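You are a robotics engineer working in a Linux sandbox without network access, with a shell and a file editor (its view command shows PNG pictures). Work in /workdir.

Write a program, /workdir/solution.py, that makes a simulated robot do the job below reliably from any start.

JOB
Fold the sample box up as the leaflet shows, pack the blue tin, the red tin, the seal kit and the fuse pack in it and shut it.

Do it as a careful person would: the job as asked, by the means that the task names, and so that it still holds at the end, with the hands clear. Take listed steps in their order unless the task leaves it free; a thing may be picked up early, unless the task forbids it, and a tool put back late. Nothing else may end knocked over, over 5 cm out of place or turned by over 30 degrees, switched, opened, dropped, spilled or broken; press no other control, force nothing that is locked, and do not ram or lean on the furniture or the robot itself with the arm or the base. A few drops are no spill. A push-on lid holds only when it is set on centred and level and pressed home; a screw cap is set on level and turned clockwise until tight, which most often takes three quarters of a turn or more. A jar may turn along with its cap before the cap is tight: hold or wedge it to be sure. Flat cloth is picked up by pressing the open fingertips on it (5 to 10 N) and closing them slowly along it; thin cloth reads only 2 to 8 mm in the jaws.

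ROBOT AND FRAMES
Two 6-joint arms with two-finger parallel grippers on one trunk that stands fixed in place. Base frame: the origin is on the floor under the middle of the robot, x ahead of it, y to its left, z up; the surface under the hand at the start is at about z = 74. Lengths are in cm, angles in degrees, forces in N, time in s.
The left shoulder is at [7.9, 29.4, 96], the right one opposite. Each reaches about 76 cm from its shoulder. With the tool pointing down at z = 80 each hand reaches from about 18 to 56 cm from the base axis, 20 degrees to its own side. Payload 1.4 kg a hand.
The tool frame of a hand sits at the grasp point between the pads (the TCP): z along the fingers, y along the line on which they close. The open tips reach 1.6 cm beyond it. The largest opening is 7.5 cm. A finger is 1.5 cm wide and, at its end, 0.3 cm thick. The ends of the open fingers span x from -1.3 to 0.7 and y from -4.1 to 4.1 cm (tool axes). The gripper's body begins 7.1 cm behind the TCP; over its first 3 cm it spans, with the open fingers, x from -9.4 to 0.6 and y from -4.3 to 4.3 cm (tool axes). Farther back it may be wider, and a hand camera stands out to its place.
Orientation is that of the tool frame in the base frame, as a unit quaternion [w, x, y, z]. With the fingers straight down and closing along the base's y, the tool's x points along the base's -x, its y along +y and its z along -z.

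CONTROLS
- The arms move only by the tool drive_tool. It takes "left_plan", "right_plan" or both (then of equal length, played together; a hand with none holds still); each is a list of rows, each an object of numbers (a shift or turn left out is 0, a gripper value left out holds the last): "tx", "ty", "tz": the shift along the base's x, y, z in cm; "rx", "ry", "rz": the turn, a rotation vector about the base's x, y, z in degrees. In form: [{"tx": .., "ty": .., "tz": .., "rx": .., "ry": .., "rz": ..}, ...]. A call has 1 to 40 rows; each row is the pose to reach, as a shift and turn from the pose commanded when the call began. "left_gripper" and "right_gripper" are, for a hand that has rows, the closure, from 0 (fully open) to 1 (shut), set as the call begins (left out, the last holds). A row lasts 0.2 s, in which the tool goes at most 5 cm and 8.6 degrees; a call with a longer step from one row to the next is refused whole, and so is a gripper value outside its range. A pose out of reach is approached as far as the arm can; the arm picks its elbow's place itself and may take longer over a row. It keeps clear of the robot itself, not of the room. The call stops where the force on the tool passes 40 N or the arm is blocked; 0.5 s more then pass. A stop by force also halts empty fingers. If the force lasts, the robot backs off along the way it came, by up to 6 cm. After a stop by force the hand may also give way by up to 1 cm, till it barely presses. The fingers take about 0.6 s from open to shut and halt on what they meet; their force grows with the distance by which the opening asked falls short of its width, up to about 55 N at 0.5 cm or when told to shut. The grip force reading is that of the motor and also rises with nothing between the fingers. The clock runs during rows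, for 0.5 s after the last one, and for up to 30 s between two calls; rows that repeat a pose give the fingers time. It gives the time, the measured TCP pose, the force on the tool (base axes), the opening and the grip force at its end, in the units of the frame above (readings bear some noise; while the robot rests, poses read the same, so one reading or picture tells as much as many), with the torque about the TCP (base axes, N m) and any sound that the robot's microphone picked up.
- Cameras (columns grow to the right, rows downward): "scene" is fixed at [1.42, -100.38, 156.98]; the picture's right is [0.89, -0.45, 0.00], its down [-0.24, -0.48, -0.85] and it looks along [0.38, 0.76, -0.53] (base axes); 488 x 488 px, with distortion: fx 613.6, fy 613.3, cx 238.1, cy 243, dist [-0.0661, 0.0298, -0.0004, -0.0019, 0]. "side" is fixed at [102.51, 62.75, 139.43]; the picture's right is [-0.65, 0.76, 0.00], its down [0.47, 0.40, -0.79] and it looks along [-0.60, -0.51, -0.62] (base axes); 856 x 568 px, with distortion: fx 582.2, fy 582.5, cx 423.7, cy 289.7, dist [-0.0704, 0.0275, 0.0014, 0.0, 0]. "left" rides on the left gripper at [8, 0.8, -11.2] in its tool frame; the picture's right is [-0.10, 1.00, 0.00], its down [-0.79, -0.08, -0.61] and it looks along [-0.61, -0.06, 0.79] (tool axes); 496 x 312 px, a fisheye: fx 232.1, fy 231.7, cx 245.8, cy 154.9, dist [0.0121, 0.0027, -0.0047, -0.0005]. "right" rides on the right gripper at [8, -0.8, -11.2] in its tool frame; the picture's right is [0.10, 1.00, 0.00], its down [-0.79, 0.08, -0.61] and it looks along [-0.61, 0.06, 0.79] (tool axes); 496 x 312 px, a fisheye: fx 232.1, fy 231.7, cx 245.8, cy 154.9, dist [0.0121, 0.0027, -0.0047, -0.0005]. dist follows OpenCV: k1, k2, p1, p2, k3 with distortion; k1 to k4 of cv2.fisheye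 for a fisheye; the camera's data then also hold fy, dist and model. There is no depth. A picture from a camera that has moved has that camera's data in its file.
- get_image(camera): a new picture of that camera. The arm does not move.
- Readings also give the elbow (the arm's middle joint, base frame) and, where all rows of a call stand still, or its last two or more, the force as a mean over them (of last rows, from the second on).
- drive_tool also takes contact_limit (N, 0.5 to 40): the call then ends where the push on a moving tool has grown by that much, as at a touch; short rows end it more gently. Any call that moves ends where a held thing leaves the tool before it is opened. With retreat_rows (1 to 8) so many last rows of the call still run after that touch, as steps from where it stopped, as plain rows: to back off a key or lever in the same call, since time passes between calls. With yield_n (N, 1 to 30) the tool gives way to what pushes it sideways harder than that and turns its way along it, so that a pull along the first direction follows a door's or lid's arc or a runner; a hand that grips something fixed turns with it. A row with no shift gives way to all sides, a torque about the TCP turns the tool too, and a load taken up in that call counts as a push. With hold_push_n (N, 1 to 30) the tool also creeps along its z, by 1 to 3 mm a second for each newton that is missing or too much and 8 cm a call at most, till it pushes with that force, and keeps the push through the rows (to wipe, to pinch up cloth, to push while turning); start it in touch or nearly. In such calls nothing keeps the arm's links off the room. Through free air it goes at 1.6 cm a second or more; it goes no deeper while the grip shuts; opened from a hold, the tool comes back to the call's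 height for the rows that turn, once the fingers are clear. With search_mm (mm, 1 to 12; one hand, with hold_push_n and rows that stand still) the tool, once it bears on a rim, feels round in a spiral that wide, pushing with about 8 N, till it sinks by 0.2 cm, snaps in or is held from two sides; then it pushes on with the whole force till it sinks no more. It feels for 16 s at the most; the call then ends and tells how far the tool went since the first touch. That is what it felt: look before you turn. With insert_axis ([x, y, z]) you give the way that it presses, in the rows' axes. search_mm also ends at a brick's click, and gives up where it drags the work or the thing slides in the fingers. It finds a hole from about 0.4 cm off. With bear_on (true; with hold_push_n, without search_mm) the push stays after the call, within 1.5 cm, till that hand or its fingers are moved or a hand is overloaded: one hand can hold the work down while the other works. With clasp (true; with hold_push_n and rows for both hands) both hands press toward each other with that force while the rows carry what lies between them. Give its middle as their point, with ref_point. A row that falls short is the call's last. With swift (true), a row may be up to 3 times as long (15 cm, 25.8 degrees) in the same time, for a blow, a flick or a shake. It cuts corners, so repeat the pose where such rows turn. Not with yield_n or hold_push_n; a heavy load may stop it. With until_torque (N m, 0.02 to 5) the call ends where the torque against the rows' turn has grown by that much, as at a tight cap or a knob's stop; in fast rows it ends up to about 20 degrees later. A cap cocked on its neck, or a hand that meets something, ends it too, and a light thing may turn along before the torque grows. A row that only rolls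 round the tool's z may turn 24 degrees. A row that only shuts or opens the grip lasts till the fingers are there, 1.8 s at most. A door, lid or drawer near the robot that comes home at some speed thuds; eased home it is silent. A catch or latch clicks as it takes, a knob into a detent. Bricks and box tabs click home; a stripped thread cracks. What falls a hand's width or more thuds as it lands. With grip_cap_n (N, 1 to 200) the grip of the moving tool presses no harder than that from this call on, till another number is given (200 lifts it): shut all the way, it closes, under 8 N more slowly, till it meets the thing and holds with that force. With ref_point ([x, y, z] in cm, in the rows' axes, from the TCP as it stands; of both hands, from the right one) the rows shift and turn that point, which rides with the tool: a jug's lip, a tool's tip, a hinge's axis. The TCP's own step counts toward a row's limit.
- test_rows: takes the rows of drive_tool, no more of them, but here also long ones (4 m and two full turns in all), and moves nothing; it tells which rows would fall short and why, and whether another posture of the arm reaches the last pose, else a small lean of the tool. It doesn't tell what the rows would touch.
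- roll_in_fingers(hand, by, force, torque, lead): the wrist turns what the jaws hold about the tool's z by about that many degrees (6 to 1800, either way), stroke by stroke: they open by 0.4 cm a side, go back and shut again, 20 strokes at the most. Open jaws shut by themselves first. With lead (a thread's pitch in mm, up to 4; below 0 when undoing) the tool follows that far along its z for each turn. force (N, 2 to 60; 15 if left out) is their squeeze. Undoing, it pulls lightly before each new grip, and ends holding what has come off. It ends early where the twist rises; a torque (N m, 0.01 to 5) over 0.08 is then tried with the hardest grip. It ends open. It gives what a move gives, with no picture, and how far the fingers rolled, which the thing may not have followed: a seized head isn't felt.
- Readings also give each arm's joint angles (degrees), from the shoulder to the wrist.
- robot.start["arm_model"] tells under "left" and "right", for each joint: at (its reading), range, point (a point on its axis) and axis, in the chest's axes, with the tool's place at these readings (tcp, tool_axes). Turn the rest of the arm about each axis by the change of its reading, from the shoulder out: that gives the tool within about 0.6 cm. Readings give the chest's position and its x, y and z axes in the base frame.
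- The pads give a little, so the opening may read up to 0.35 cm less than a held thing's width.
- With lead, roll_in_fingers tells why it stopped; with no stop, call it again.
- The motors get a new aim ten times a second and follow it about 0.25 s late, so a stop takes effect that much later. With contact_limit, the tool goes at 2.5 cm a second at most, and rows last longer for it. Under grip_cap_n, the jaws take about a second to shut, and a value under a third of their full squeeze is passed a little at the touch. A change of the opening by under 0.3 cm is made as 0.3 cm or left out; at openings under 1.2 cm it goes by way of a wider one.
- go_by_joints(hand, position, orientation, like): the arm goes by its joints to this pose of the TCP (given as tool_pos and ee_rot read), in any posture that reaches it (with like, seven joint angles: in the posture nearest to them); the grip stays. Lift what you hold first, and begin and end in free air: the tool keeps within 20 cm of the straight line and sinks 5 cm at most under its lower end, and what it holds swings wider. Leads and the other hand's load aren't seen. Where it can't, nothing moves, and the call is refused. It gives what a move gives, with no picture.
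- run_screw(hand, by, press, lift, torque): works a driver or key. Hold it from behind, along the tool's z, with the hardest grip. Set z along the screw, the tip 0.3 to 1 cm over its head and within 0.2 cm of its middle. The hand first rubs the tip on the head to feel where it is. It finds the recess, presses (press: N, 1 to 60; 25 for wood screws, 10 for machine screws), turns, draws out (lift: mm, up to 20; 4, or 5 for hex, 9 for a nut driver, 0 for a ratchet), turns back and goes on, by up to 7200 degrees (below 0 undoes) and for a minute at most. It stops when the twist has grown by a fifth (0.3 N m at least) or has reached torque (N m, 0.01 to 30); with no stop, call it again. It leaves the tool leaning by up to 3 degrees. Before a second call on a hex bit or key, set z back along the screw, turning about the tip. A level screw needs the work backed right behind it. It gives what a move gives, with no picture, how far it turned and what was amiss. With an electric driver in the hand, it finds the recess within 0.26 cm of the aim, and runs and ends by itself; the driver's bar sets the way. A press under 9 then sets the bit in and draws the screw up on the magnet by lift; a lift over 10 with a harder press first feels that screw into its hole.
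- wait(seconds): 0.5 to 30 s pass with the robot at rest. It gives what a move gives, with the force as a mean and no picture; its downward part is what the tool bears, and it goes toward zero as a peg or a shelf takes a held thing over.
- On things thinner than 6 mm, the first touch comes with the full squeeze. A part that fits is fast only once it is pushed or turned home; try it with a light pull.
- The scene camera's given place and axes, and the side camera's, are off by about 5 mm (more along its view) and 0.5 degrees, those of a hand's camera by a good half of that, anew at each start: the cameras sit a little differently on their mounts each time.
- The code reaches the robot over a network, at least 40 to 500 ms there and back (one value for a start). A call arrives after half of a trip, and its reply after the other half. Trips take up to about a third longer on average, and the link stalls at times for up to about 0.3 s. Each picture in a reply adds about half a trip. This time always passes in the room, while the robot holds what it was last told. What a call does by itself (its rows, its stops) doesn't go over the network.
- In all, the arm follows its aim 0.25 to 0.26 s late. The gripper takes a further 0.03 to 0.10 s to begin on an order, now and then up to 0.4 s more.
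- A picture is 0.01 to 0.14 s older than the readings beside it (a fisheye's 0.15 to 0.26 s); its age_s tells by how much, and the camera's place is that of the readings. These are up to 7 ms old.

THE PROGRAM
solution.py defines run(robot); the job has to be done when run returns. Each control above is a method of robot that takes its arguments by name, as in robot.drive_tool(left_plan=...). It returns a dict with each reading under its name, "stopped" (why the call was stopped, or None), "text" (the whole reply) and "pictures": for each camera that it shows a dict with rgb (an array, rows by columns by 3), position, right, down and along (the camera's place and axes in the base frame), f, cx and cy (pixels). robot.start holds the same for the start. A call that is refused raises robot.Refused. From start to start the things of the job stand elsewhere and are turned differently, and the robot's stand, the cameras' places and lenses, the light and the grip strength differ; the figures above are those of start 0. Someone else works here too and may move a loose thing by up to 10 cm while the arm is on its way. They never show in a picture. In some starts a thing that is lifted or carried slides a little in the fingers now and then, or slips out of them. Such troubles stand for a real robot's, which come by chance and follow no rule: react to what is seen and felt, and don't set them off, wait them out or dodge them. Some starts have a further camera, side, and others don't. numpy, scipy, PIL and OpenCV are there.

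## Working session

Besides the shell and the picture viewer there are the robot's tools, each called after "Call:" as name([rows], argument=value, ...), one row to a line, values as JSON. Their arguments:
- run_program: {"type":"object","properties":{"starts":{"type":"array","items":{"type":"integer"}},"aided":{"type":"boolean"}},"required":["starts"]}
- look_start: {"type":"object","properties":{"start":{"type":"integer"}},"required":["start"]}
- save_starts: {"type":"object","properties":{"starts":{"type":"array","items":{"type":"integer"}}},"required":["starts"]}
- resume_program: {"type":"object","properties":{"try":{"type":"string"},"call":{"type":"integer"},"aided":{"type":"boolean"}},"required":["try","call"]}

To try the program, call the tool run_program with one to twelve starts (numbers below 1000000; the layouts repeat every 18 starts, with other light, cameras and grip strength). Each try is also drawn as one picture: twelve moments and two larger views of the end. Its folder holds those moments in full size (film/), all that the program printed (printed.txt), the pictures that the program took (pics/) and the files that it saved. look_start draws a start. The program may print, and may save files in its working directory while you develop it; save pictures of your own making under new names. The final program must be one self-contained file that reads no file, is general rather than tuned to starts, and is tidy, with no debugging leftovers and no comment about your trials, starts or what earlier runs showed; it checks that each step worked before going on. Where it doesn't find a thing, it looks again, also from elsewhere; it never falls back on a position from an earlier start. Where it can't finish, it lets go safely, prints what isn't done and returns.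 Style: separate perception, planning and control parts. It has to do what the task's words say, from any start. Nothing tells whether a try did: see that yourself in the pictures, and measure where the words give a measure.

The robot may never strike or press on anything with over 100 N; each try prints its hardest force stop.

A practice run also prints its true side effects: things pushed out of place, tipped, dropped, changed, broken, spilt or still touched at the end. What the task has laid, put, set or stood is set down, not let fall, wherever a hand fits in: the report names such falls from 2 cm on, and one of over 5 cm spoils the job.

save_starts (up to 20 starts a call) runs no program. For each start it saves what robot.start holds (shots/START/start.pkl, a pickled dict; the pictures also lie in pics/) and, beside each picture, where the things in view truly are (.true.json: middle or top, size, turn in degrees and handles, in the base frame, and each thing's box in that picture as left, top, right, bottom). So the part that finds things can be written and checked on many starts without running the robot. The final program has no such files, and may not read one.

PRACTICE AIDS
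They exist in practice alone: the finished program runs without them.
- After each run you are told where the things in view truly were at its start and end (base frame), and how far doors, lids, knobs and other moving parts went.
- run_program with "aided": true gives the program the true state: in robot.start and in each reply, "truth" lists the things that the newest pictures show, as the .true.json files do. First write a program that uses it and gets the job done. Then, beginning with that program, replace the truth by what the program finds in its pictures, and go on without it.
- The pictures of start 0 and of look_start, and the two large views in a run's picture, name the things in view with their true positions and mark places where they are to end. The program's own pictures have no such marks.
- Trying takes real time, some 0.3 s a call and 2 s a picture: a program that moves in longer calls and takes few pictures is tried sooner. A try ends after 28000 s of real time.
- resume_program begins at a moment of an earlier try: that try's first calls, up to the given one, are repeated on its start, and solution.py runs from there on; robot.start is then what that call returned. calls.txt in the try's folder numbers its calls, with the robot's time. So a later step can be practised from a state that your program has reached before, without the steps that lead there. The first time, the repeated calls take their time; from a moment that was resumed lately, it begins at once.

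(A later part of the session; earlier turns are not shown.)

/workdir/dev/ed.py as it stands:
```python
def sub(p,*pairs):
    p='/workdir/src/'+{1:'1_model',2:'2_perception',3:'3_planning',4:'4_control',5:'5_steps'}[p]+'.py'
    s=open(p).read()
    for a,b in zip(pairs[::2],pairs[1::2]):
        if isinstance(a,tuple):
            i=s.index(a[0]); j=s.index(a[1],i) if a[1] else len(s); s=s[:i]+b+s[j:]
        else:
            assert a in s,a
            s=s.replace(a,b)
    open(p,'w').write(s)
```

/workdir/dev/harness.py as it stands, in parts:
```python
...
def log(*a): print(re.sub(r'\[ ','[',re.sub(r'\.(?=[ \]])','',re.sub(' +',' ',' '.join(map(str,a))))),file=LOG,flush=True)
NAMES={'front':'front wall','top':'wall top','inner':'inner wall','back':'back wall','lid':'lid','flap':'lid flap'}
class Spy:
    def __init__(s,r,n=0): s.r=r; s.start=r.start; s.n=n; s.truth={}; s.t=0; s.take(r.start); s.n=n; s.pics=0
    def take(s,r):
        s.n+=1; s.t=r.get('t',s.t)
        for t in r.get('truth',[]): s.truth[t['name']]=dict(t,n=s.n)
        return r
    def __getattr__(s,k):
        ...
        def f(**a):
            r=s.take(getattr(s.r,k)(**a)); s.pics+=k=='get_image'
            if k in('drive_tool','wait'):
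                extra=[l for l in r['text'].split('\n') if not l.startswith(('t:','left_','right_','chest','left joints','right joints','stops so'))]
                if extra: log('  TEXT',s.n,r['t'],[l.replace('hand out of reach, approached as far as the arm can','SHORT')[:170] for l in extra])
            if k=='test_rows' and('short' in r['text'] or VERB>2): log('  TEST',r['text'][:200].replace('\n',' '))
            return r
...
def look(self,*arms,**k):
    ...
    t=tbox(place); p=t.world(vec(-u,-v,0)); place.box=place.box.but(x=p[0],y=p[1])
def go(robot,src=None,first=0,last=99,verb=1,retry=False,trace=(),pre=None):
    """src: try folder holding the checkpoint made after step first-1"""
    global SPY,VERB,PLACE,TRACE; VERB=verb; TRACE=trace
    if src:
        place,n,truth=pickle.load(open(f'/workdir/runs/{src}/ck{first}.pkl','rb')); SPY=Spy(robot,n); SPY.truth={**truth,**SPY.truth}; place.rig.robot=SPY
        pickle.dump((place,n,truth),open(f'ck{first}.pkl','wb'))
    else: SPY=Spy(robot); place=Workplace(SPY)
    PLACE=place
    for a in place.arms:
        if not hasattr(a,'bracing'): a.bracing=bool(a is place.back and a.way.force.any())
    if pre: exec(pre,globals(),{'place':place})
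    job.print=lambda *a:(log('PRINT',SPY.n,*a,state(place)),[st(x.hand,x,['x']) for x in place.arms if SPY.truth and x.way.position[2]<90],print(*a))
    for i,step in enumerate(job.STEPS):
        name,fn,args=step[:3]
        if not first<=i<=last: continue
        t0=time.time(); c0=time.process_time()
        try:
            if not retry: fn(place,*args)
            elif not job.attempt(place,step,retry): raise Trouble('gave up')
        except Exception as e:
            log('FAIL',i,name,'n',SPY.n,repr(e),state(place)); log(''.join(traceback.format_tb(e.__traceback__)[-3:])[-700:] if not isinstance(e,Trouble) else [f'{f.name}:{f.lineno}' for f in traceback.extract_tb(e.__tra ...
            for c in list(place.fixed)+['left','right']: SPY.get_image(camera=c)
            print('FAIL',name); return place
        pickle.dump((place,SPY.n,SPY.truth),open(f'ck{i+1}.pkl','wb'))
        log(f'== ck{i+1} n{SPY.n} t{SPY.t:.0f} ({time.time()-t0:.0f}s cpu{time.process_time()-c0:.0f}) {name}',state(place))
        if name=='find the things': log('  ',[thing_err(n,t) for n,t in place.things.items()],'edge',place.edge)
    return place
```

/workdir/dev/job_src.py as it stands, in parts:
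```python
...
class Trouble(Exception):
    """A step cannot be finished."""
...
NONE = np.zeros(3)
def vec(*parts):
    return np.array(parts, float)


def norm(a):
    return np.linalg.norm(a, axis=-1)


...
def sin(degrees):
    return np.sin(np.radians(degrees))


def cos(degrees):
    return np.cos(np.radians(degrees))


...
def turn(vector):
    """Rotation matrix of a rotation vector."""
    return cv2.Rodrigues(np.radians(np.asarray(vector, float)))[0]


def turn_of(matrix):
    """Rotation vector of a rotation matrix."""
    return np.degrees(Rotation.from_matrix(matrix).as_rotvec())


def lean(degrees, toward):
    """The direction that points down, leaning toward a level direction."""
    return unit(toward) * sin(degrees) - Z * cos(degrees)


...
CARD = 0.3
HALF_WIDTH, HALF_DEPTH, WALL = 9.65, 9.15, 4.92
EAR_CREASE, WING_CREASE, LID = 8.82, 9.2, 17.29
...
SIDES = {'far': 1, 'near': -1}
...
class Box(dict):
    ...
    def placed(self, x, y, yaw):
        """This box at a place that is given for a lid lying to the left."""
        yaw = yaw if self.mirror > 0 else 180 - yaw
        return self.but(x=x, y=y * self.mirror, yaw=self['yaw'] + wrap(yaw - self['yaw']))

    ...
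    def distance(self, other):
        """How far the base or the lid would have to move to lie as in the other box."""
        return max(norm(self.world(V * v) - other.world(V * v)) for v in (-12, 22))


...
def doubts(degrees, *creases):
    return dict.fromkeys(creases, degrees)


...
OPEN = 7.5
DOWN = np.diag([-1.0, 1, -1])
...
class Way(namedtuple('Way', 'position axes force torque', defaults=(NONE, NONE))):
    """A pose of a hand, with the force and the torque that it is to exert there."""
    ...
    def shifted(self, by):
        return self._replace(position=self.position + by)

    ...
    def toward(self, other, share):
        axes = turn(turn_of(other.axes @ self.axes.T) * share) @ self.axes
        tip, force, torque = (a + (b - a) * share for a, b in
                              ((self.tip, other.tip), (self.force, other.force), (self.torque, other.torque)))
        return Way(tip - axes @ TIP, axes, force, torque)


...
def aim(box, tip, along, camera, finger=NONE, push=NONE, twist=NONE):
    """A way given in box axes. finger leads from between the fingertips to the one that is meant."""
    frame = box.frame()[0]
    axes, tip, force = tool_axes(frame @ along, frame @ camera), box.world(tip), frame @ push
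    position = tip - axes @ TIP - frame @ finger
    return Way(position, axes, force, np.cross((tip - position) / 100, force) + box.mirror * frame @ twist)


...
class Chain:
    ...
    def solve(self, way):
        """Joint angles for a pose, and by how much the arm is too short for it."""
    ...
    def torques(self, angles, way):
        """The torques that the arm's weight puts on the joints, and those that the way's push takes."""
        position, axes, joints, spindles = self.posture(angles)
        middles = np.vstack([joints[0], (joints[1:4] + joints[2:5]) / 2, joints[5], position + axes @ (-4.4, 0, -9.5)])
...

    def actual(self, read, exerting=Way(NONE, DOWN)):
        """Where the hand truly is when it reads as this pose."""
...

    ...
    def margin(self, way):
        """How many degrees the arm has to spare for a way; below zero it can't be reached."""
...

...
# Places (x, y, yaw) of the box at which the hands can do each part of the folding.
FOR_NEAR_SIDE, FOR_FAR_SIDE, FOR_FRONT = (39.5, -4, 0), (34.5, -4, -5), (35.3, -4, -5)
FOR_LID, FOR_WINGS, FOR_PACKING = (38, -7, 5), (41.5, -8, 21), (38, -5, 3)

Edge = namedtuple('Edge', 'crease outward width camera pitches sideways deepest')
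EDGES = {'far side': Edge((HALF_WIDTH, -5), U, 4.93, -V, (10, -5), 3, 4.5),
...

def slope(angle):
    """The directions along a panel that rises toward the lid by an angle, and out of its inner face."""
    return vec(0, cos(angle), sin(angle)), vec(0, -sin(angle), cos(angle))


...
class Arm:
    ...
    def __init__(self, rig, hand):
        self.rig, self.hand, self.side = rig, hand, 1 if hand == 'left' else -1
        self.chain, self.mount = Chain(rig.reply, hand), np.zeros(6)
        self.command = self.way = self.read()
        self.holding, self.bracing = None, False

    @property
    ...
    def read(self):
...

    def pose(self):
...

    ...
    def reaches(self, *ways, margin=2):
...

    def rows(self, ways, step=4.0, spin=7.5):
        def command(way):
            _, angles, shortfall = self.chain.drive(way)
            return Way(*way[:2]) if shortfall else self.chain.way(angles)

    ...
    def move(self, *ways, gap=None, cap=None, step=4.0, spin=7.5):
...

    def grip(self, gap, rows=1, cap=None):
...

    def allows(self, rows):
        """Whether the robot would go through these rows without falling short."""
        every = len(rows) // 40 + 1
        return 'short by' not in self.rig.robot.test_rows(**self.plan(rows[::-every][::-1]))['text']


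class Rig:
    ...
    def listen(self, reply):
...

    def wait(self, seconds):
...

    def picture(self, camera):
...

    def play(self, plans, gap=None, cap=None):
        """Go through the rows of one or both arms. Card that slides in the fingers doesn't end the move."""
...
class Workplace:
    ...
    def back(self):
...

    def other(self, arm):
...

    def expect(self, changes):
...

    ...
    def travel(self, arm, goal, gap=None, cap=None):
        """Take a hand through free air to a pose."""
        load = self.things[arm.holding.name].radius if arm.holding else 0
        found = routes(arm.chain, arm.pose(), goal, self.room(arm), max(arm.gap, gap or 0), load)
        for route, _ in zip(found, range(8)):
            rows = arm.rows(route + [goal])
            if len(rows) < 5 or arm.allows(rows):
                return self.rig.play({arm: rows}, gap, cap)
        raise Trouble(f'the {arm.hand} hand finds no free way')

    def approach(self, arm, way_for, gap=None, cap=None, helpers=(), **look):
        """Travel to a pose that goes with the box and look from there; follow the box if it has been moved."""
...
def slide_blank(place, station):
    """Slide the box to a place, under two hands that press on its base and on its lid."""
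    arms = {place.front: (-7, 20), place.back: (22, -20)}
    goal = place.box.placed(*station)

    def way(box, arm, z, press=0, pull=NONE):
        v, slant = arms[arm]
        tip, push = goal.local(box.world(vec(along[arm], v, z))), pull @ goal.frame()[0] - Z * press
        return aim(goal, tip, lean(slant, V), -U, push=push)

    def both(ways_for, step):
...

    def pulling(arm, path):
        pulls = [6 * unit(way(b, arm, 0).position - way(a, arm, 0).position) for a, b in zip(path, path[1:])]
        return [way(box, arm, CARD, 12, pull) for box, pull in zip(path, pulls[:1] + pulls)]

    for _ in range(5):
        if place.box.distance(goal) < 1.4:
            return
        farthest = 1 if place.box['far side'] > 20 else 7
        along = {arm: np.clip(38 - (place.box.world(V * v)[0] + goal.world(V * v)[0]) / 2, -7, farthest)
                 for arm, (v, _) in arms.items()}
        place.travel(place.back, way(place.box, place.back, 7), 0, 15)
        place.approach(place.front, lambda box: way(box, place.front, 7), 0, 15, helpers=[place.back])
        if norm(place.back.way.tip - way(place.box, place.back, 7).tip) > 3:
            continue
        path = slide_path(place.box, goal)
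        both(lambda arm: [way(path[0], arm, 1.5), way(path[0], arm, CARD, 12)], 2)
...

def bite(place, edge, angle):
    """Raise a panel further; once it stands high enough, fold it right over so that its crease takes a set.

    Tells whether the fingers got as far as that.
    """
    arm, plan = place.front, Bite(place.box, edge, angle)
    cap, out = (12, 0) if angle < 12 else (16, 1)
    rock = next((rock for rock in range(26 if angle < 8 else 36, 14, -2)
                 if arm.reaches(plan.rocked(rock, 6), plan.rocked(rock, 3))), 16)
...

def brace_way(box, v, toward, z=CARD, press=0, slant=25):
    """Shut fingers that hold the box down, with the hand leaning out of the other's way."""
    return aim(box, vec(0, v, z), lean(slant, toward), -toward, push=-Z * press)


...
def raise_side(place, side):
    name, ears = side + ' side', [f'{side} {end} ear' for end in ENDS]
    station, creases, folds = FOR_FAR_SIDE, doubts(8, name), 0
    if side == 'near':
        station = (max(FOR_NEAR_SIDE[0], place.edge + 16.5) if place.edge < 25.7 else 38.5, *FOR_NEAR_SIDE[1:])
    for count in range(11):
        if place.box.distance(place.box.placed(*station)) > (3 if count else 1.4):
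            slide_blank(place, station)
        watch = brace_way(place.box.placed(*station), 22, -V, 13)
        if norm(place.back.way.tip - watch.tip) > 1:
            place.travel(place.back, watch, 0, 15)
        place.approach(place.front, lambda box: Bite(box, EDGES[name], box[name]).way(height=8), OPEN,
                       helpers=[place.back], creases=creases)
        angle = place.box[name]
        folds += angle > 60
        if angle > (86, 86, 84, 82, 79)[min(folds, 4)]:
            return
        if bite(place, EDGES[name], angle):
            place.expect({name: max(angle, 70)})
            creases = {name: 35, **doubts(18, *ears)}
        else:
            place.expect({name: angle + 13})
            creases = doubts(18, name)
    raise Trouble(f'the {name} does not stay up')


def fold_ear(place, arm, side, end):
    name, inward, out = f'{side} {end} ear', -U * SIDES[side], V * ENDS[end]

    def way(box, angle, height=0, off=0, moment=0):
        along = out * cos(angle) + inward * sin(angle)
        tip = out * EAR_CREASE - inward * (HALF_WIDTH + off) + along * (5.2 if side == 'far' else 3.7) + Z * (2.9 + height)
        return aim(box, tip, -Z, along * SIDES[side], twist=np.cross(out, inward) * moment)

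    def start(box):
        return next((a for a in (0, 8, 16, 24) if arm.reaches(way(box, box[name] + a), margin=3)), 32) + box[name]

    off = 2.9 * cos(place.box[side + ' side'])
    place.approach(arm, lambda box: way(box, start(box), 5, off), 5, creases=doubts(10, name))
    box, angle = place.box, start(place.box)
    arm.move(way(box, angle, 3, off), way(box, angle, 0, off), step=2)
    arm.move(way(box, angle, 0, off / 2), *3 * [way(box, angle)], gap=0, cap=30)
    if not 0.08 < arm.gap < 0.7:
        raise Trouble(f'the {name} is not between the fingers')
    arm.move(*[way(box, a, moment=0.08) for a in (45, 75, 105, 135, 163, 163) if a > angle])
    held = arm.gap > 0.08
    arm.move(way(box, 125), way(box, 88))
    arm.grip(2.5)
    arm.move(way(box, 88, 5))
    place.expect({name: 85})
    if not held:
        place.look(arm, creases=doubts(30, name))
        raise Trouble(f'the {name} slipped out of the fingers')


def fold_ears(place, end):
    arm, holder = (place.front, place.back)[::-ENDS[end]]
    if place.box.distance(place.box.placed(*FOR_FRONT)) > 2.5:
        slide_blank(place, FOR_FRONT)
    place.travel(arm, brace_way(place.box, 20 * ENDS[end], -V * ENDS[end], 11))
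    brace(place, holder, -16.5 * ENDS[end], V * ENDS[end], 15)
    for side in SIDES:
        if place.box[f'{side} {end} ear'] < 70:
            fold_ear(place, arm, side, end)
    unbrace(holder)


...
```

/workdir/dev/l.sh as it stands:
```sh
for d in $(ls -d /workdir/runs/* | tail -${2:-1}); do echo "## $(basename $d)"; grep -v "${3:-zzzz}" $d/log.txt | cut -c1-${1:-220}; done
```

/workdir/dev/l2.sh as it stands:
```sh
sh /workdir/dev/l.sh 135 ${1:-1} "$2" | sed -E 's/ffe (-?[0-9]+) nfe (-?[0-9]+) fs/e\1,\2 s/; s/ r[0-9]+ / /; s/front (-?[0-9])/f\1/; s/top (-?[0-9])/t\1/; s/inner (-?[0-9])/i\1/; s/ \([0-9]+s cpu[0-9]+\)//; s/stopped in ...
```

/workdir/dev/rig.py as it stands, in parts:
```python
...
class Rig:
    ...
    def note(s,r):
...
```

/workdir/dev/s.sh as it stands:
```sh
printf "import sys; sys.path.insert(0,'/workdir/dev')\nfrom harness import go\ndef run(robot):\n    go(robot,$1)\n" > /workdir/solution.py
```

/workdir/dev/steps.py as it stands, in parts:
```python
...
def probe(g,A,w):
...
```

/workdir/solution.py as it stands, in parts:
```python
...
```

```bash
cd /workdir; sed -n 108,124p runs/093_start8/calls.txt | tr '\n' ';'; sed -n 284,287p runs/093_start4/calls.txt | tr '\n' ';'; sed -n 271,274p runs/093_start8/calls.txt | tr '\n' ';'; grep -m1 "TEXT 122" runs/093_start8/log.txt; ls runs/093_start8/pics | sed -n 60,75p | tr '\n' ' '; sh dev/s.sh "'093_start8',3,3,trace=['bite'],pre='job.EDGES0=1'"
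```

```text
108 192.0 s get_image;109 194.2 s drive_tool;110 196.6 s drive_tool;111 202.5 s drive_tool;112 204.3 s drive_tool;113 209.8 s wait;114 211.3 s drive_tool;115 213.0 s drive_tool;116 213.6 s test_rows;117 216.1 s drive_tool;118 216.5 s get_image;119 217.2 s get_image;120 217.9 s get_image;121 219.9 s drive_tool;122 221.9 s drive_tool;123 223.1 s drive_tool;124 224.8 s drive_tool;284 448.0 s get_image;285 449.8 s drive_tool;286 451.2 s drive_tool;287 452.2 s drive_tool;271 522.6 s get_image;272 524.8 s drive_tool;273 528.4 s drive_tool;274 533.9 s drive_tool; TEXT 122 221.9 ["right SHORT: row 5 (row 5: the arm would meet the robot's body; short by 0.8 cm and 1.0 degrees)"]
116_right.png 117_left.json 117_left.png 118_scene.json 118_scene.png 129_right.json 129_right.png 130_left.json 130_left.png 131_scene.json 131_scene.png 143_right.json 143_right.png 144_left.json 144_left.png 145_scene.json 
```

Call:
resume_program(try="093_start8", call=77, aided=true)

```text
start 8: the program ran to its end; ended at 268 s after 68 calls; force stops 0; side effects: none; picture: runs/096_start8/film.png
truly, at the start (base frame, cm): sample box middle [36.0, -8.8, 74.1], turned -2.0 degrees; blue tin middle [41.6, -39.4, 74.9], turned -21.0 degrees; sample box inside top [36.0, -8.6, 74.3], turned -2.0 degrees; red tin middle [25.1, -39.5, 74.9], turned -125.0 degrees; seal kit middle [55.2, 25.8, 74.9], turned -145.0 degrees; fuse pack middle [23.4, 33.8, 74.9], turned 161.0 degrees; sample box wall top middle [35.6, -23.2, 74.1], turned to -0.0 degrees (shut 90.0, open 0.0); sample box front wall middle [35.7, -20.4, 74.1], turned to -0.0 degrees (shut 90.0, open 0.0); sample box inner wall middle [35.5, -26.0, 74.1], turned to 0.0 degrees (shut 90.0, open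 0.0); sample box left front ear middle [23.6, -20.2, 74.1], turned to -0.0 degrees (shut 90.0, open 0.0); sample box right front ear middle [47.8, -20.9, 74.1], turned to -0.0 degrees (shut 90.0, open 0.0); sample box left side middle [23.9, -8.4, 74.1], turned to 0.0 degrees (shut 90.0, open 0.0); sample box right side middle [48.1, -9.2, 74.1], turned to 0.0 degrees (shut 90.0, open 0.0); sample box lid flap middle [37.1, 24.5, 74.1], turned to 0.0 degrees (shut 90.0, open 0.0); sample box back wall middle [36.4, 2.8, 74.1], turned to -0.0 degrees (shut 90.0, open 0.0); sample box left back ear middle [24.3, 3.1, 74.1], turned to 0.0 degrees (shut 90.0, open 0.0)
truly, at the end (base frame, cm): sample box middle [39.5, -4.4, 74.2], turned 0.0 degrees; blue tin middle [41.6, -39.4, 74.9], turned -21.0 degrees; sample box inside top [39.5, -4.2, 74.3], turned 0.0 degrees; red tin middle [25.1, -39.5, 74.9], turned -125.0 degrees; seal kit middle [51.5, 38.6, 74.9], turned -129.0 degrees; fuse pack middle [23.4, 33.8, 74.9], turned 161.0 degrees; sample box left side middle [29.7, -4.4, 76.6], turned to 87.1 degrees (shut 90.0, open 0.0); sample box left front ear middle [29.1, -16.1, 76.6], turned to -12.1 degrees (shut 90.0, open 0.0); sample box front wall middle [39.5, -16.0, 74.2], turned to 0.0 degrees (shut 90.0, open 0.0); sample box lid middle [39.4, 18.3, 74.1], turned to 0.0 degrees (shut 90.0, open 0.0); sample box wall top middle [39.5, -18.8, 74.2], turned to -0.0 degrees (shut 90.0, open 0.0); sample box inner wall middle [39.5, -21.6, 74.2], turned to -0.0 degrees (shut 90.0, open 0.0); sample box lid flap middle [39.4, 29.0, 74.2], turned to 0.0 degrees (shut 90.0, open 0.0); sample box left back ear middle [29.1, 7.1, 76.6], turned to -12.1 degrees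 (shut 90.0, open 0.0); sample box left lid wing middle [28.3, 18.6, 74.2], turned to 0.1 degrees (shut 90.0, open 0.0); sample box back wall middle [39.4, 7.2, 74.1], turned to -0.0 degrees (shut 90.0, open 0.0)
truly, parts that move: sample box wall top turns from 90 (shut) to 0 (open) degrees: -0 at the start, -0 to -0 on the way, -0 at the end; sample box front wall turns from 90 (shut) to 0 (open) degrees: -0 at the start, -0 to 0.2 on the way, 0 at the end; sample box inner wall turns from 90 (shut) to 0 (open) degrees: 0 at the start, 0 to 0 on the way, -0 at the end; sample box left front ear turns from 90 (shut) to 0 (open) degrees: -0 at the start, -34.4 to -0 on the way, -12.1 at the end; sample box right front ear turns from 90 (shut) to 0 (open) degrees: -0 at the start, -0 to -0 on the way, 0 at the end; sample box left side turns from 90 (shut) to 0 (open) degrees: 0 at the start, 0 to 148.5 on the way, 87.1 at the end; sample box right side turns from 90 (shut) to 0 (open) degrees: 0 at the start, 0 to 0 on the way, 0 at the end; sample box lid flap turns from 90 (shut) to 0 (open) degrees: 0 at the start, 0 to 0 on the way, 0 at the end
```

```bash
cd /workdir; sh dev/l2.sh 1 | head -24
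```

```text
## 096_start8
 look 97 v3 s0.88 e(-0.2,0.3,0) at(39.5,-4.4,0) ns -0/0
 98 L1499 r [-11.4 -5 1.6] d[0 0.2 0.2] F[0 0 -3] g7.49 
 99 L1500 r [-11.4 -5.1 0.3] d[0.1 0.1 0.2] F[4 1 -25] g7.49 
 100 L1501 r [-10.9 -5.1 0.4] d[0.2 0.1 0.2] F[2 0 -25] g6.30 
 101 L1505 r [-10.8 -5.6 1.9] d[-0.7 -0.4 0.3] F[6 1 -25] g5.91 ns 38
 102 L1514 r [-10.7 -5.6 1.9] d[-0.7 -0.4 0.3] F[6 0 -26] g5.91 ns 38
 103 L1516 r [-11.5 -5.1 1.2] d[-0.4 0.1 0.2] F[0 1 -6] g7.46 ns 18
 104 L1517 r [-11.2 -5.4 7.8] d[-0.1 -0.2 -0.4] F[0 0 2] g7.49 ns 18
 look 108 v3 s0.87 e(-0.3,0.3,1) at(39.2,-4.4,0) ns 14/18
 109 L1499 r [-12.3 -5.1 1.6] d[0.1 0 0.3] F[-1 0 -1] g7.49 ns 18
 110 L1500 r [-11.6 -5.1 0.3] d[-0.2 -0.1 0.2] F[4 0 -27] g7.46 ns 18
 111 L1501 r [-11 -5.2 0.4] d[0.3 -0.1 0.2] F[2 0 -25] g5.81 ns 18
 112 L1505 r [-10.9 -5.7 2.3] d[-1.1 -0.6 0.5] F[5 1 -24] g4.75 ns 65
 113 L1514 r [-11.4 -5.8 2.2] d[-1.2 -0.6 0.4] F[1 -1 -24] g4.36 ns 59
 114 L1516 r [-12.9 -5.3 1.3] d[-1 -0.1 0.3] F[-2 -1 -8] g7.46 ns 30
 115 L1517 r [-12.1 -5.3 7.8] d[-0.1 -0.1 -0.4] F[0 0 2] g7.49 ns 30
 look 119 v3 s0.87 e(-0.4,0.4,0) at(39.8,-4.3,0) ns 26/30
 120 L1499 r [-11.9 -5.1 1.6] d[0.2 0.2 0.3] F[2 1 -3] g7.49 ns 30
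 121 L1500 r [-11.2 -5.3 0.3] d[-0.2 -0 0.2] F[5 0 -24] g7.46 ns 30
 122 L1501 r [-10.5 -5.2 0.3] d[0.2 -0 0.2] F[3 0 -24] g5.68 ns 30
 123 L1505 r [-9.9 -5.7 2 ] d[-0.8 -0.5 0.2] F[8 3 -25] g4.12 ns 89
 124 L1509 r [-9.3 -5.7 1.6] d[-1.1 -0.5 0.4] F[0 -1 -26] g2.64 ns 109
 125 L1509 r [-8.8 -5.7 1.1] d[-1.1 -0.5 0.4] F[6 2 -25] g1.12 ns 129
```

```bash
cd /workdir; cat > /tmp/e.py <<'EOF'
import sys; sys.path.insert(0,'/workdir/dev')
from ed import sub
sub(3,("Edge = namedtuple(","def slope(angle)"),'''Edge = namedtuple('Edge', 'crease outward width camera pitches sideways')
EDGES = {'far side': Edge((HALF_WIDTH, -5), U, 4.93, -V, (10, -5), 3),
         'near side': Edge((-HALF_WIDTH, -5), -U, 4.93, -V, (15, 15), 3),
         'inner': Edge((-2.6, -14.4), -V, 5.15, -U, (9, 9), 4)}


class Bite:
    """Raising a panel off the table: one finger pins the card behind the crease, the other draws the panel up."""

    PRESS = 24

    def __init__(self, box, edge, angle):
        self.box, self.edge, self.pitch = box, edge, edge.pitches[int(angle > 7)]
        self.steep = angle > 24
        self.span = 7.1 if self.steep else 6.65
        self.depth = min(5.7, self.span - edge.width * cos(angle if self.steep else max(0, angle - 8)))

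    def way(self, rock=-2, gap=OPEN, height=0, press=0, moment=0, out=0):
        edge, hinge = self.edge, np.cross(self.edge.outward, Z)
        rocked = turn(hinge * rock)
        return aim(self.box, vec(*edge.crease, CARD + height) - edge.outward * (self.depth - out),
                   rocked @ lean(self.pitch, -edge.camera), rocked @ edge.camera, -rocked @ edge.outward * gap / 2,
                   -(Z + edge.outward * edge.sideways / self.PRESS) * press, hinge * moment)

    def rocked(self, rock, gap):
        return self.way(rock, gap, press=self.PRESS, moment=min(0.2, rock * 0.015))

    def gap(self, rock, angle):
        """The opening at which the tip of the drawing finger holds the panel at an angle."""
        return (self.depth * sin(angle) + CARD) / sin(angle - rock)


''',"(39.5, -4, 0), (34.5, -4, -5), (35.3, -4, -5)","(40.8, -4, 0), (34.5, -4, -5), (35.6, -4, -5)")
sub(4,"        self.holding, self.bracing = None, False\n","        self.holding, self.bracing, self.trim = None, False, NONE\n",
"return Way(*way[:2]) if shortfall else self.chain.way(angles)","return (Way(*way[:2]) if shortfall else self.chain.way(angles)).shifted(self.trim)",
"    def allows(self, rows):",'''    def settle(self):
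        """Make up for sag and friction in free air. The correction is kept until the hand travels on."""
        for _ in range(3):
            lag = self.way.tip - self.pose().tip
            if norm(lag) < 0.25:
                break
            self.trim = np.clip(self.trim + lag, -1.2, 1.2)
            self.move(self.way)

    def allows(self, rows):''',
"        load = self.things[arm.holding.name].radius if arm.holding else 0\n","        load, arm.trim = self.things[arm.holding.name].radius if arm.holding else 0, NONE\n")
sub(5,("def bite(place, edge, angle):","def brace_way("),'''def bite(place, edge, angle, peak=0):
    """Raise a panel further, and if it stands high enough fold it over as far as peak, so that its crease takes a set.

    Tells whether the fingers got as far as that.
    """
    arm, plan = place.front, Bite(place.box, edge, angle)
    rock = next((rock for rock in range(26 if angle < 8 else 40, 14, -2)
                 if arm.reaches(plan.rocked(rock, 6 - 2 * plan.steep), plan.rocked(rock, 3))), 16)
    out, over = float(angle > 12), False
    arm.move(plan.way(height=6, out=out), plan.way(height=1.2, out=out), gap=OPEN, step=2.5)
    arm.move(plan.way(height=0.7, out=out), plan.way(height=0.5), plan.way(),
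             plan.way(press=plan.PRESS, moment=-0.5 if angle < 8 else -0.2), step=1.5)
    try:
        if not plan.steep:
            arm.grip(plan.span - 1, cap=10)
        for r in np.linspace(0, rock, 5)[1:]:
            gap = max(plan.gap(r, 90 + r), arm.gap - (1.1 if plan.steep else 0.45))
            arm.move(plan.rocked(r, gap + 0.15), gap=gap, cap=13 if plan.steep else 10, spin=5.5)
        over = plan.steep and arm.gap < plan.gap(rock, 90 + rock) + 0.9
        while over and arm.gap > plan.gap(rock, peak) + 0.15:
            before, gap = arm.gap, max(plan.gap(rock, peak), arm.gap - 0.7)
            arm.move(*2 * [plan.rocked(rock, gap)], gap=min(gap, before - 0.3), cap=22)
            if before - arm.gap < 0.15:
                break
    except Trouble:
        arm.move(plan.rocked(rock, arm.gap))
    place.rig.wait(4)
    arm.move(plan.way(10, press=3), gap=OPEN)
    arm.move(plan.way(height=2), plan.way(height=8))
    return over


''',
("    station, creases, folds = FOR_FAR_SIDE","def fold_ear(place"),'''    station, creases, folds = FOR_FAR_SIDE, doubts(8, name), 0
    if side == 'near':
        x = max(FOR_NEAR_SIDE[0], place.edge + 16.3) if place.edge < 26.4 else place.edge + 13
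        station = (x, *FOR_NEAR_SIDE[1:])
    for count in range(12):
        if place.box.distance(place.box.placed(*station)) > (3 if count else 1.4):
            slide_blank(place, station)
        watch = brace_way(place.box.placed(*station), 22, -V, 13)
        if norm(place.back.way.tip - watch.tip) > 1:
            place.travel(place.back, watch, 0, 15)
        place.approach(place.front, lambda box: Bite(box, EDGES[name], box[name]).way(height=8), OPEN,
                       helpers=[place.back], creases=creases)
        angle = place.box[name]
        folds += angle > 66
        if angle > (86, 86, 85, 83, 81, 79)[min(folds, 5)]:
            return
        if bite(place, EDGES[name], angle, 146 + 5 * max(1, folds)):
            place.expect({name: max(angle, 70)})
            creases = {name: 35, **doubts(18, *ears)}
        else:
            place.expect({name: angle + 13})
            creases = doubts(22, name)
    raise Trouble(f'the {name} does not stay up')


''',
("    def way(box, angle, height=0, off=0, moment=0):","def fold_ears(place"),'''    def way(box, angle, height=0, off=0, moment=0, least=-90):
        along, facing = (out * cos(a) + inward * sin(a) for a in (angle, max(angle, least)))
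        tip = out * EAR_CREASE - inward * (HALF_WIDTH + off) + along * (5.2 if side == 'far' else 3.7) + Z * (3 + height)
        return aim(box, tip, -Z, facing * SIDES[side], twist=np.cross(out, inward) * moment)

    def first(box):
        """The least angle at which the wrist can line the fingers up with the ear."""
        return next((a for a in box[name] + np.arange(0, 60, 3) if arm.reaches(way(box, a), way(box, a, 5), margin=4)), 40)

    def over(box, height):
        return way(box, box[name], height, 3 * cos(box[side + ' side']), least=first(box))

    place.approach(arm, lambda box: over(box, 5), 5, creases=doubts(10, name))
    box, angle = place.box, first(place.box)
    arm.move(over(box, 3), over(box, 0), step=1.5)
    arm.settle()
    arm.move(over(box, 0).toward(way(box, angle), 0.5), way(box, angle), gap=1.5, cap=30)
    arm.grip(0)
    if not 0.08 < arm.gap < 0.7:
        raise Trouble(f'the {name} is not between the fingers')
    arm.move(*[way(box, a, moment=0.08) for a in (20, 45, 75, 105, 135, 161, 161) if a > angle])
    arm.move(way(box, 125), way(box, 88))
    arm.grip(2.5)
    arm.move(way(box, 88, 5))
    place.expect({name: 80})
    place.look(arm, place.other(arm), creases=doubts(25, name))
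    if place.box[name] < 70:
        raise Trouble(f'the {name} does not stay in')


''',
"arms = {place.front: (-7, 20), place.back: (22, -20)}","arms = {place.front: (-6, 20), place.back: (22, -20)}",
"farthest = 1 if place.box['far side'] > 20 else 7","farthest = -1.5 if place.box['far front ear'] > 30 else 1 if place.box['far side'] > 20 else 7")
EOF
python3 /tmp/e.py; python3 - <<'EOF'
p='/workdir/dev/harness.py'; s=open(p).read()
s=s.replace("        if not hasattr(a,'bracing')","        if not hasattr(a,'trim'): a.trim=NONE\n        if not hasattr(a,'bracing')")
s=s.replace("def go(robot","""def probe(place):
    a=place.front
    for x in np.arange(35,42,1.):
        b=Bite(place.box.placed(x,-4.9,-1),EDGES['near side'],26); w=b.way(press=24,moment=-.5,out=0)
        rows=a.rows([b.way(height=8),b.way(),w]); ev=len(rows)//40+1
        log(x,'%.1f'%a.chain.margin(w),SPY.r.test_rows(**a.plan(rows[::-ev][::-1]))['text'][-110:].replace('\\n',' '))
def go(robot""")
open(p,'w').write(s)
EOF
sh dev/s.sh "'093_start0',4,6,trace=['bite'],pre='probe(place)'"
```

```text
(no output)
```

Call:
resume_program(try="093_start0", call=155, aided=true)

```text
start 0: the program ran to its end; ended at 526 s after 215 calls; force stops 0; side effects: none; picture: runs/097_start0/film.png
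truly, at the start (base frame, cm): sample box middle [46.0, 0.4, 74.1], turned 6.0 degrees; blue tin middle [54.4, -24.9, 74.9], turned -44.0 degrees; sample box inside top [46.0, 0.5, 74.3], turned 6.0 degrees; red tin middle [54.4, -38.9, 74.9], turned 2.0 degrees; seal kit middle [34.7, 40.5, 74.9], turned 44.0 degrees; fuse pack middle [63.2, 46.7, 74.9], turned -28.0 degrees; sample box left front ear middle [35.1, -12.5, 74.1], turned to -0.0 degrees (shut 90.0, open 0.0); sample box left lid wing middle [32.7, 22.2, 74.1], turned to 0.0 degrees (shut 90.0, open 0.0); sample box left side middle [34.0, -0.8, 74.1], turned to 0.0 degrees (shut 90.0, open 0.0); sample box left back ear middle [32.8, 10.7, 74.1], turned to 0.0 degrees (shut 90.0, open 0.0); sample box lid middle [43.8, 23.0, 74.1], turned to 0.0 degrees (shut 90.0, open 0.0); sample box back wall middle [44.9, 11.9, 74.1], turned to -0.0 degrees (shut 90.0, open 0.0); sample box front wall middle [47.2, -11.2, 74.1], turned to -0.0 degrees (shut 90.0, open 0.0); sample box wall top middle [47.4, -14.0, 74.1], turned to -0.0 degrees (shut 90.0, open 0.0); sample box lid flap middle [42.7, 33.6, 74.1], turned to 0.0 degrees (shut 90.0, open 0.0); sample box inner wall middle [47.7, -16.7, 74.1], turned to 0.0 degrees (shut 90.0, open 0.0)
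truly, at the end (base frame, cm): sample box middle [36.1, -3.8, 74.2], turned -4.0 degrees; blue tin middle [54.4, -24.9, 74.9], turned -44.0 degrees; sample box inside top [36.2, -3.6, 74.3], turned -4.0 degrees; red tin middle [54.4, -38.9, 74.9], turned 2.0 degrees; seal kit middle [34.0, 44.2, 74.9], turned 50.0 degrees; fuse pack middle [63.2, 46.7, 74.9], turned -28.0 degrees; sample box right side middle [48.2, -4.6, 74.2], turned to 0.9 degrees (shut 90.0, open 0.0); sample box right front ear middle [47.4, -16.3, 74.2], turned to 0.0 degrees (shut 90.0, open 0.0); sample box lid middle [37.7, 18.9, 74.2], turned to -0.0 degrees (shut 90.0, open 0.0); sample box front wall middle [35.4, -15.4, 74.2], turned to 0.0 degrees (shut 90.0, open 0.0); sample box left lid wing middle [26.6, 20.0, 74.2], turned to 0.1 degrees (shut 90.0, open 0.0); sample box wall top middle [35.2, -18.1, 74.2], turned to -0.0 degrees (shut 90.0, open 0.0); sample box back wall middle [36.9, 7.8, 74.2], turned to 0.0 degrees (shut 90.0, open 0.0); sample box right back ear middle [49.0, 7.0, 74.2], turned to 0.5 degrees (shut 90.0, open 0.0); sample box lid flap middle [38.4, 29.5, 74.2], turned to 0.0 degrees (shut 90.0, open 0.0); sample box right lid wing middle [48.8, 18.5, 74.2], turned to 0.1 degrees (shut 90.0, open 0.0)
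truly, parts that move: sample box left front ear turns from 90 (shut) to 0 (open) degrees: -0 at the start, -66.7 to -0 on the way, -33 at the end; sample box left lid wing turns from 90 (shut) to 0 (open) degrees: 0 at the start, 0 to 0.1 on the way, 0.1 at the end; sample box left side turns from 90 (shut) to 0 (open) degrees: 0 at the start, 0 to 157.3 on the way, 90.7 at the end; sample box left back ear turns from 90 (shut) to 0 (open) degrees: 0 at the start, -66.6 to 0 on the way, -33 at the end; sample box lid turns from 90 (shut) to 0 (open) degrees: 0 at the start, 0 to 0 on the way, -0 at the end; sample box back wall turns from 90 (shut) to 0 (open) degrees: -0 at the start, -0 to -0 on the way, 0 at the end; sample box front wall turns from 90 (shut) to 0 (open) degrees: -0 at the start, -0 to -0 on the way, 0 at the end; sample box wall top turns from 90 (shut) to 0 (open) degrees: -0 at the start, -0 to -0 on the way, -0 at the end
FAIL raise the far side
```

```bash
cd /workdir; sh dev/l2.sh 1 | sed -E 's/ ns 9[01]//; s/ v3 s0\.[0-9]+//' | awk '!/ L15(0[0-9]) r .*g7\.[45]/' | head -70
```

```text
## 097_start0
35.0 -4.1 hes the last pose from here; it does with the tool turned by [-11.0, -10.0, -2.0] degrees about the base axes)
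36.0 -1.3 every row is in reach
37.0 1.5 every row is in reach
38.0 4.3 every row is in reach
39.0 7.2 every row is in reach
40.0 10.0 every row is in reach
41.0 12.8 every row is in reach
 look 184 e(0.5,0.5,1) at(35.7,-3.8,-4) fs -1/0
 185 L1513 r [12.7 -5.4 0.4] d[1.6 0.3 -0.9] F[3 3 -1] g7.50
 186 L1514 r [12.7 -5.1 0.3] d[1.5 0.5 0.1] F[-1 1 -28] g7.47
 187 L1518 r [11.7 -5.2 0.1] d[0.6 0.4 -0 ] F[0 2 -28] g5.57
 188 L1521 r [11.5 -5.1 0.6] d[1.5 0.5 0.1] F[-2 0 -29] g5.23
 189 L1521 r [11.3 -5.1 0.7] d[1.5 0.6 0.1] F[-1 0 -27] g4.88
 190 L1521 r [11.1 -5.1 0.8] d[1.5 0.6 0.1] F[-1 0 -28] g4.51
 191 L1521 r [10.7 -5.1 0.8] d[1.3 0.5 -0.1] F[-1 -1 -28] g4.13
 192 L1530 r [10.7 -5.1 0.8] d[1.4 0.5 -0.1] F[-1 -1 -27] g4.13
 193 L1531 r [12.6 -5.3 1.3] d[1.5 0.3 0.3] F[7 5 -11] g7.49
 194 L1532 r [12.3 -5.7 6.4] d[1.2 -0 -1.8] F[0 0 2] g7.50
 look 199 e(0.4,0.4,1) at(35.7,-3.8,-4) fs -1/0
 200 L1513 r [12.8 -5.4 0.7] d[1.6 0.1 -0.7] F[0 -1 -2] g7.50
 201 L1514 r [12.7 -5 0.3] d[1.5 0.6 0.1] F[-4 1 -29] g7.47
 202 L1518 r [11.7 -5.1 0.1] d[0.5 0.4 -0 ] F[1 1 -28] g5.60
 203 L1521 r [11.6 -5 0.6] d[1.5 0.6 0.1] F[-2 -1 -29] g5.27
 204 L1521 r [11.4 -5 0.7] d[1.5 0.6 0.1] F[-2 0 -28] g4.91
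 205 L1521 r [11 -5 0.8] d[1.4 0.5 0 ] F[-2 0 -27] g4.55
 206 L1521 r [10.7 -5 0.7] d[1.3 0.5 -0.2] F[-2 0 -28] g4.17
 207 L1530 r [10.7 -5 0.7] d[1.3 0.5 -0.2] F[-1 -1 -28] g4.17
 208 L1531 r [12.6 -5.3 1.2] d[1.5 0.2 0.3] F[-1 -2 -10] g7.47
 209 L1532 r [12.2 -5.7 6.5] d[1.1 -0.1 -1.7] F[3 1 2] g7.47
 look 214 e(0.5,0.4,1) at(35.8,-3.8,-4) fs -1/0
 215 L1513 r [12.8 -5.2 0.6] d[1.7 0.3 -0.8] F[7 3 -3] g7.47
 216 L1514 r [12.7 -4.8 0.3] d[1.6 0.7 0.1] F[-3 -1 -26] g7.44
 217 L1518 r [11.8 -4.9 0.2] d[0.6 0.6 -0 ] F[0 0 -28] g5.54
 218 L1521 r [11.6 -4.8 0.6] d[1.6 0.7 0.1] F[-2 1 -28] g5.20
 219 L1521 r [11.4 -4.7 0.8] d[1.6 0.8 0.2] F[-4 -1 -28] g4.85
 220 L1521 r [11.1 -4.8 0.8] d[1.5 0.8 0 ] F[-3 -1 -27] g4.48
 221 L1521 r [10.9 -4.8 0.9] d[1.5 0.8 0.1] F[-3 -2 -28] g4.10
 222 L1530 r [10.8 -4.8 0.8] d[1.4 0.7 -0.1] F[-1 1 -27] g4.10
 223 L1531 r [12.7 -5.1 1.3] d[1.7 0.4 0.4] F[0 -1 -9] g7.49
 224 L1532 r [12.3 -5.6 6.5] d[1.1 -0 -1.7] F[1 1 2] g7.50
 look 229 e(0.5,0.4,1) at(35.8,-3.8,-4) fs -0/0
 230 L1513 r [12.6 -5.2 0.5] d[1.5 0.4 -0.8] F[1 0 -3] g7.50
 231 L1514 r [12.5 -4.8 0.3] d[1.4 0.8 0.1] F[-1 1 -27] g7.47
 232 L1518 r [11.6 -4.9 0.1] d[0.5 0.6 -0.1] F[-2 2 -29] g5.58
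 233 L1521 r [11.4 -4.8 0.6] d[1.4 0.7 0.1] F[-3 0 -28] g5.25
 234 L1521 r [11.2 -4.8 0.6] d[1.4 0.7 -0.1] F[-2 -1 -28] g4.90
 235 L1521 r [10.9 -4.8 0.7] d[1.3 0.7 -0.1] F[-2 0 -30] g4.54
 236 L1521 r [10.7 -4.8 0.7] d[1.3 0.7 -0.2] F[-2 0 -28] g4.16
 237 L1530 r [10.7 -4.8 0.7] d[1.3 0.7 -0.2] F[-2 0 -28] g4.16
 238 L1531 r [12.6 -5.2 1.2] d[1.5 0.4 0.3] F[7 3 -11] g7.45
 239 L1532 r [12.4 -5.5 6.5] d[1.3 0.1 -1.7] F[2 1 1] g7.46
 look 244 e(0.4,0.4,1) at(35.8,-3.8,-4) fs -0/0
 245 L1513 r [12.7 -5.4 0.5] d[1.5 0.2 -0.8] F[0 -2 -2] g7.46
 246 L1514 r [12.6 -4.9 0.3] d[1.4 0.6 0.1] F[-1 1 -28] g7.43
 247 L1518 r [11.7 -5 0.1] d[0.5 0.5 -0 ] F[1 2 -29] g5.54
 248 L1521 r [11.6 -4.9 0.6] d[1.5 0.6 0.1] F[-2 0 -28] g5.20
 249 L1521 r [11.3 -4.8 0.7] d[1.5 0.7 0.1] F[-2 0 -28] g4.85
 250 L1521 r [11 -4.8 0.8] d[1.4 0.7 0 ] F[-2 -1 -29] g4.49
 251 L1521 r [10.7 -4.9 0.8] d[1.3 0.7 -0 ] F[-2 0 -28] g4.11
 252 L1530 r [10.6 -4.9 0.7] d[1.3 0.6 -0.1] F[-2 -1 -27] g4.10
 253 L1531 r [12.6 -5.3 1.3] d[1.6 0.2 0.3] F[7 4 -9] g7.50
 254 L1532 r [12.4 -5.5 6.4] d[1.3 -0 -1.7] F[1 0 2] g7.50
 look 259 e(0.5,0.4,0) at(35.9,-3.8,-4) fs -0/0
 260 L1513 r [12.8 -5.3 0.6] d[1.6 0.2 -0.7] F[-3 -2 -2] g7.50
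 261 L1514 r [12.7 -4.8 0.3] d[1.6 0.7 0.1] F[-5 -2 -28] g7.47
 262 L1518 r [11.7 -4.9 0.2] d[0.6 0.6 -0 ] F[0 1 -28] g5.59
 263 L1521 r [11.6 -4.8 0.6] d[1.5 0.7 0.1] F[-2 0 -28] g5.26
 264 L1521 r [11.4 -4.8 0.8] d[1.6 0.8 0.1] F[-1 -1 -28] g4.91
 265 L1521 r [11.1 -4.8 0.8] d[1.5 0.7 0.1] F[-2 -1 -28] g4.54
```

```bash
cd /workdir; cat > /tmp/x.py <<'EOF'
def exp(place):
    rig=place.rig; arm=place.front; ch=arm.chain
    np.set_printoptions(precision=2)
    def show(tag):
        r=rig.reply; q=ch.solve(arm.read())[0]
        w=Way(NONE,DOWN,-vec(*r[arm.hand+'_ft_force']),-vec(*r[arm.hand+'_ft_torque']))
        log(tag,'lead',ch.solve(arm.command)[0]-q,'pred',ch.torques(q,w)[1]/ch.STIFFNESS)
    def anchor():
        x,y,z,w=Rotation.from_matrix(arm.command.axes).as_quat()
        t=rig.reply['t']
        rig.reply=rig.robot.go_by_joints(hand=arm.hand,position=arm.command.position.tolist(),orientation=[w,x,y,z],like=rig.reply[arm.hand+'_joint angles'])
        log([l for l in rig.reply['text'].split('\n') if not l.startswith(('left','right','chest'))],t)
    rig.wait(1); show('drifted')
    anchor(); show('anchored')
    b=Bite(place.box,EDGES['near side'],80); b.depth=9
    for h in (12,8,3):
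        arm.move(b.way(height=h)); show(h)
    arm.move(b.way(),b.way(press=24)); show('press'); rig.wait(1); show('wait')
    arm.move(b.way(20,press=24)); show('rock')
    arm.move(b.way(height=2),b.way(height=9)); show('up')
    anchor(); show('anchored')
EOF
cat /tmp/x.py >> dev/harness.py; sh dev/s.sh "'093_start0',4,3,pre='exp(place)'"
```

```text
(no output)
```

Call:
resume_program(try="093_start0", call=155, aided=true)

```text
start 0: the program ran to its end; ended at 237 s after 10 calls; force stops 0; side effects: none; picture: runs/098_start0/film.png
truly, at the start (base frame, cm): sample box middle [46.0, 0.4, 74.1], turned 6.0 degrees; blue tin middle [54.4, -24.9, 74.9], turned -44.0 degrees; sample box inside top [46.0, 0.5, 74.3], turned 6.0 degrees; red tin middle [54.4, -38.9, 74.9], turned 2.0 degrees; seal kit middle [34.7, 40.5, 74.9], turned 44.0 degrees; fuse pack middle [63.2, 46.7, 74.9], turned -28.0 degrees; sample box left front ear middle [35.1, -12.5, 74.1], turned to -0.0 degrees (shut 90.0, open 0.0); sample box left lid wing middle [32.7, 22.2, 74.1], turned to 0.0 degrees (shut 90.0, open 0.0); sample box left side middle [34.0, -0.8, 74.1], turned to 0.0 degrees (shut 90.0, open 0.0); sample box left back ear middle [32.8, 10.7, 74.1], turned to 0.0 degrees (shut 90.0, open 0.0); sample box lid middle [43.8, 23.0, 74.1], turned to 0.0 degrees (shut 90.0, open 0.0); sample box back wall middle [44.9, 11.9, 74.1], turned to -0.0 degrees (shut 90.0, open 0.0); sample box front wall middle [47.2, -11.2, 74.1], turned to -0.0 degrees (shut 90.0, open 0.0); sample box wall top middle [47.4, -14.0, 74.1], turned to -0.0 degrees (shut 90.0, open 0.0); sample box lid flap middle [42.7, 33.6, 74.1], turned to 0.0 degrees (shut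 90.0, open 0.0); sample box inner wall middle [47.7, -16.7, 74.1], turned to 0.0 degrees (shut 90.0, open 0.0)
truly, at the end (base frame, cm): sample box middle [39.9, -3.9, 74.2], turned 0.0 degrees; blue tin middle [54.4, -24.9, 74.9], turned -44.0 degrees; sample box inside top [39.9, -3.8, 74.3], turned 0.0 degrees; red tin middle [54.4, -38.9, 74.9], turned 2.0 degrees; seal kit middle [34.0, 44.2, 74.9], turned 50.0 degrees; fuse pack middle [63.2, 46.7, 74.9], turned -28.0 degrees; sample box left side middle [29.9, -3.9, 76.6], turned to 82.3 degrees (shut 90.0, open 0.0); sample box left front ear middle [28.3, -15.1, 76.4], turned to -33.0 degrees (shut 90.0, open 0.0); sample box front wall middle [39.8, -15.5, 74.2], turned to 0.0 degrees (shut 90.0, open 0.0); sample box lid middle [40.0, 18.8, 74.2], turned to -0.0 degrees (shut 90.0, open 0.0); sample box wall top middle [39.8, -18.3, 74.2], turned to -0.0 degrees (shut 90.0, open 0.0); sample box inner wall middle [39.8, -21.1, 74.2], turned to -0.0 degrees (shut 90.0, open 0.0); sample box left lid wing middle [28.9, 19.2, 74.2], turned to 0.1 degrees (shut 90.0, open 0.0); sample box lid flap middle [40.0, 29.5, 74.2], turned to 0.0 degrees (shut 90.0, open 0.0); sample box back wall middle [39.9, 7.7, 74.2], turned to 0.0 degrees (shut 90.0, open 0.0); sample box right lid wing middle [51.1, 19.1, 74.2], turned to 0.1 degrees (shut 90.0, open 0.0)
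truly, parts that move: sample box left front ear turns from 90 (shut) to 0 (open) degrees: -0 at the start, -33.1 to -0 on the way, -33 at the end; sample box left lid wing turns from 90 (shut) to 0 (open) degrees: 0 at the start, 0 to 0.1 on the way, 0.1 at the end; sample box left side turns from 90 (shut) to 0 (open) degrees: 0 at the start, 0 to 90.9 on the way, 82.3 at the end; sample box left back ear turns from 90 (shut) to 0 (open) degrees: 0 at the start, -33 to 0 on the way, -33 at the end; sample box lid turns from 90 (shut) to 0 (open) degrees: 0 at the start, 0 to 0 on the way, -0 at the end; sample box back wall turns from 90 (shut) to 0 (open) degrees: -0 at the start, -0 to -0 on the way, 0 at the end; sample box front wall turns from 90 (shut) to 0 (open) degrees: -0 at the start, -0 to -0 on the way, 0 at the end; sample box wall top turns from 90 (shut) to 0 (open) degrees: -0 at the start, -0 to -0 on the way, -0 at the end
```

```bash
cd /workdir; sh dev/l.sh 200 1
```

```text
## 098_start0
drifted lead [-0.02 -1.45 -2.3 5.91 -2.37 2.23] pred [-0.09 -0.33 -0.52 -1.99 0.21 -0.17]
['t: 227.8'] 227.0
anchored lead [0.16 -0.18 -0.51 0.57 -0.33 0.3 ] pred [-0.04 -0.72 -1.34 -5.35 -0.39 -0.4 ]
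12 lead [-0.21 0.4 -0.35 0.1 -0.13 -0.15] pred [-0.15 -0.58 -1.41 -6.99 0.4 -1.24]
8 lead [-0.31 0.43 0.25 -0.41 -0.16 -0.35] pred [-0.04 0.48 0.53 1.14 -0.03 0.01]
3 lead [-0.14 0.43 0.21 -0.31 -0.22 -0.18] pred [0.02 0.5 0.37 0.14 -0.32 -0.1 ]
press lead [0.17 6.41 3.49 1.91 -0.28 0.58] pred [-0.22 5.4 2.88 0.19 1.01 -0.18]
wait lead [0.18 6.37 3.49 1.84 -0.29 0.61] pred [-0.09 5.99 3.13 0.21 0.69 -0.16]
rock lead [-0.65 6.35 1.86 -10 2.64 -2.16] pred [-0.93 5.22 1.03 -14.97 4.38 -3.6 ]
up lead [0.08 -0.17 -0.36 -0.15 0.2 0.27] pred [0.3 -0.6 -0.71 -2.06 -1.28 0.45]
['t: 237.3'] 236.5
anchored lead [0.07 -0.18 -0.03 -0.12 0.23 0.22] pred [0.23 -0.26 -0.54 -2.49 -0.67 -0.25]
```

```bash
cd /workdir; python3 - <<'EOF'
p='/workdir/dev/harness.py'; s=open(p).read()
s=s[:s.index("def exp(place)")]
s=s[:s.index("def probe(place)")]+s[s.index("def go(robot"):]
s=s.replace("            r=s.take(getattr(s.r,k)(**a)); s.pics+=k=='get_image'\n","""            t0=s.t
            try: r=s.take(getattr(s.r,k)(**a)); s.pics+=k=='get_image'
            except s.r.Refused as e: log('  REFUSED',s.n,k,str(e)[:200]); raise
            if k=='go_by_joints': log('  anchor',s.n,a['hand'],'%.1fs'%(s.t-t0),vec(*r[a['hand']+'_tool_pos'])-a['position'],r['stopped'] or '')
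""")
open(p,'w').write(s)
EOF
cat > /tmp/e.py <<'EOF'
import sys; sys.path.insert(0,'/workdir/dev')
from ed import sub
sub(4,("    def resync(self):","    def reaches("),'''    def anchor(self, command):
        """Command a pose outright. Rows count from the commanded pose, which a stop leaves in doubt."""
        x, y, z, w = Rotation.from_matrix(command.axes).as_quat().tolist()
        try:
            self.rig.note(self.rig.robot.go_by_joints(hand=self.hand, position=command.position.tolist(), orientation=[w, x, y, z],
                                                      like=self.rig.reply[self.hand + '_joint angles']))
        except self.rig.robot.Refused:
            pass
        self.command = command

    def resync(self):
        self.anchor(self.read())
        self.way = self.chain.actual(self.command)

    def astray(self):
        read = self.read()
        return norm(read.position - self.command.position) > 1.1 or norm(turn_of(read.axes @ self.command.axes.T)) > 2

''',
("    def wait(self, seconds):","    def picture("),'''    def note(self, reply):
        self.reply = self.listen(reply)

    def wait(self, seconds):
        self.note(self.robot.wait(seconds=seconds))

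''',
"self.reply = self.listen(self.robot.drive_tool(**call))","self.note(self.robot.drive_tool(**call))",
"                return self.rig.play({arm: rows}, gap, cap)\n","""                self.rig.play({arm: rows}, gap, cap)
                if arm.astray():
                    arm.anchor(arm.command)
                return
""")
EOF
python3 /tmp/e.py; sh dev/s.sh "retry=2"
```

```text
(no output)
```

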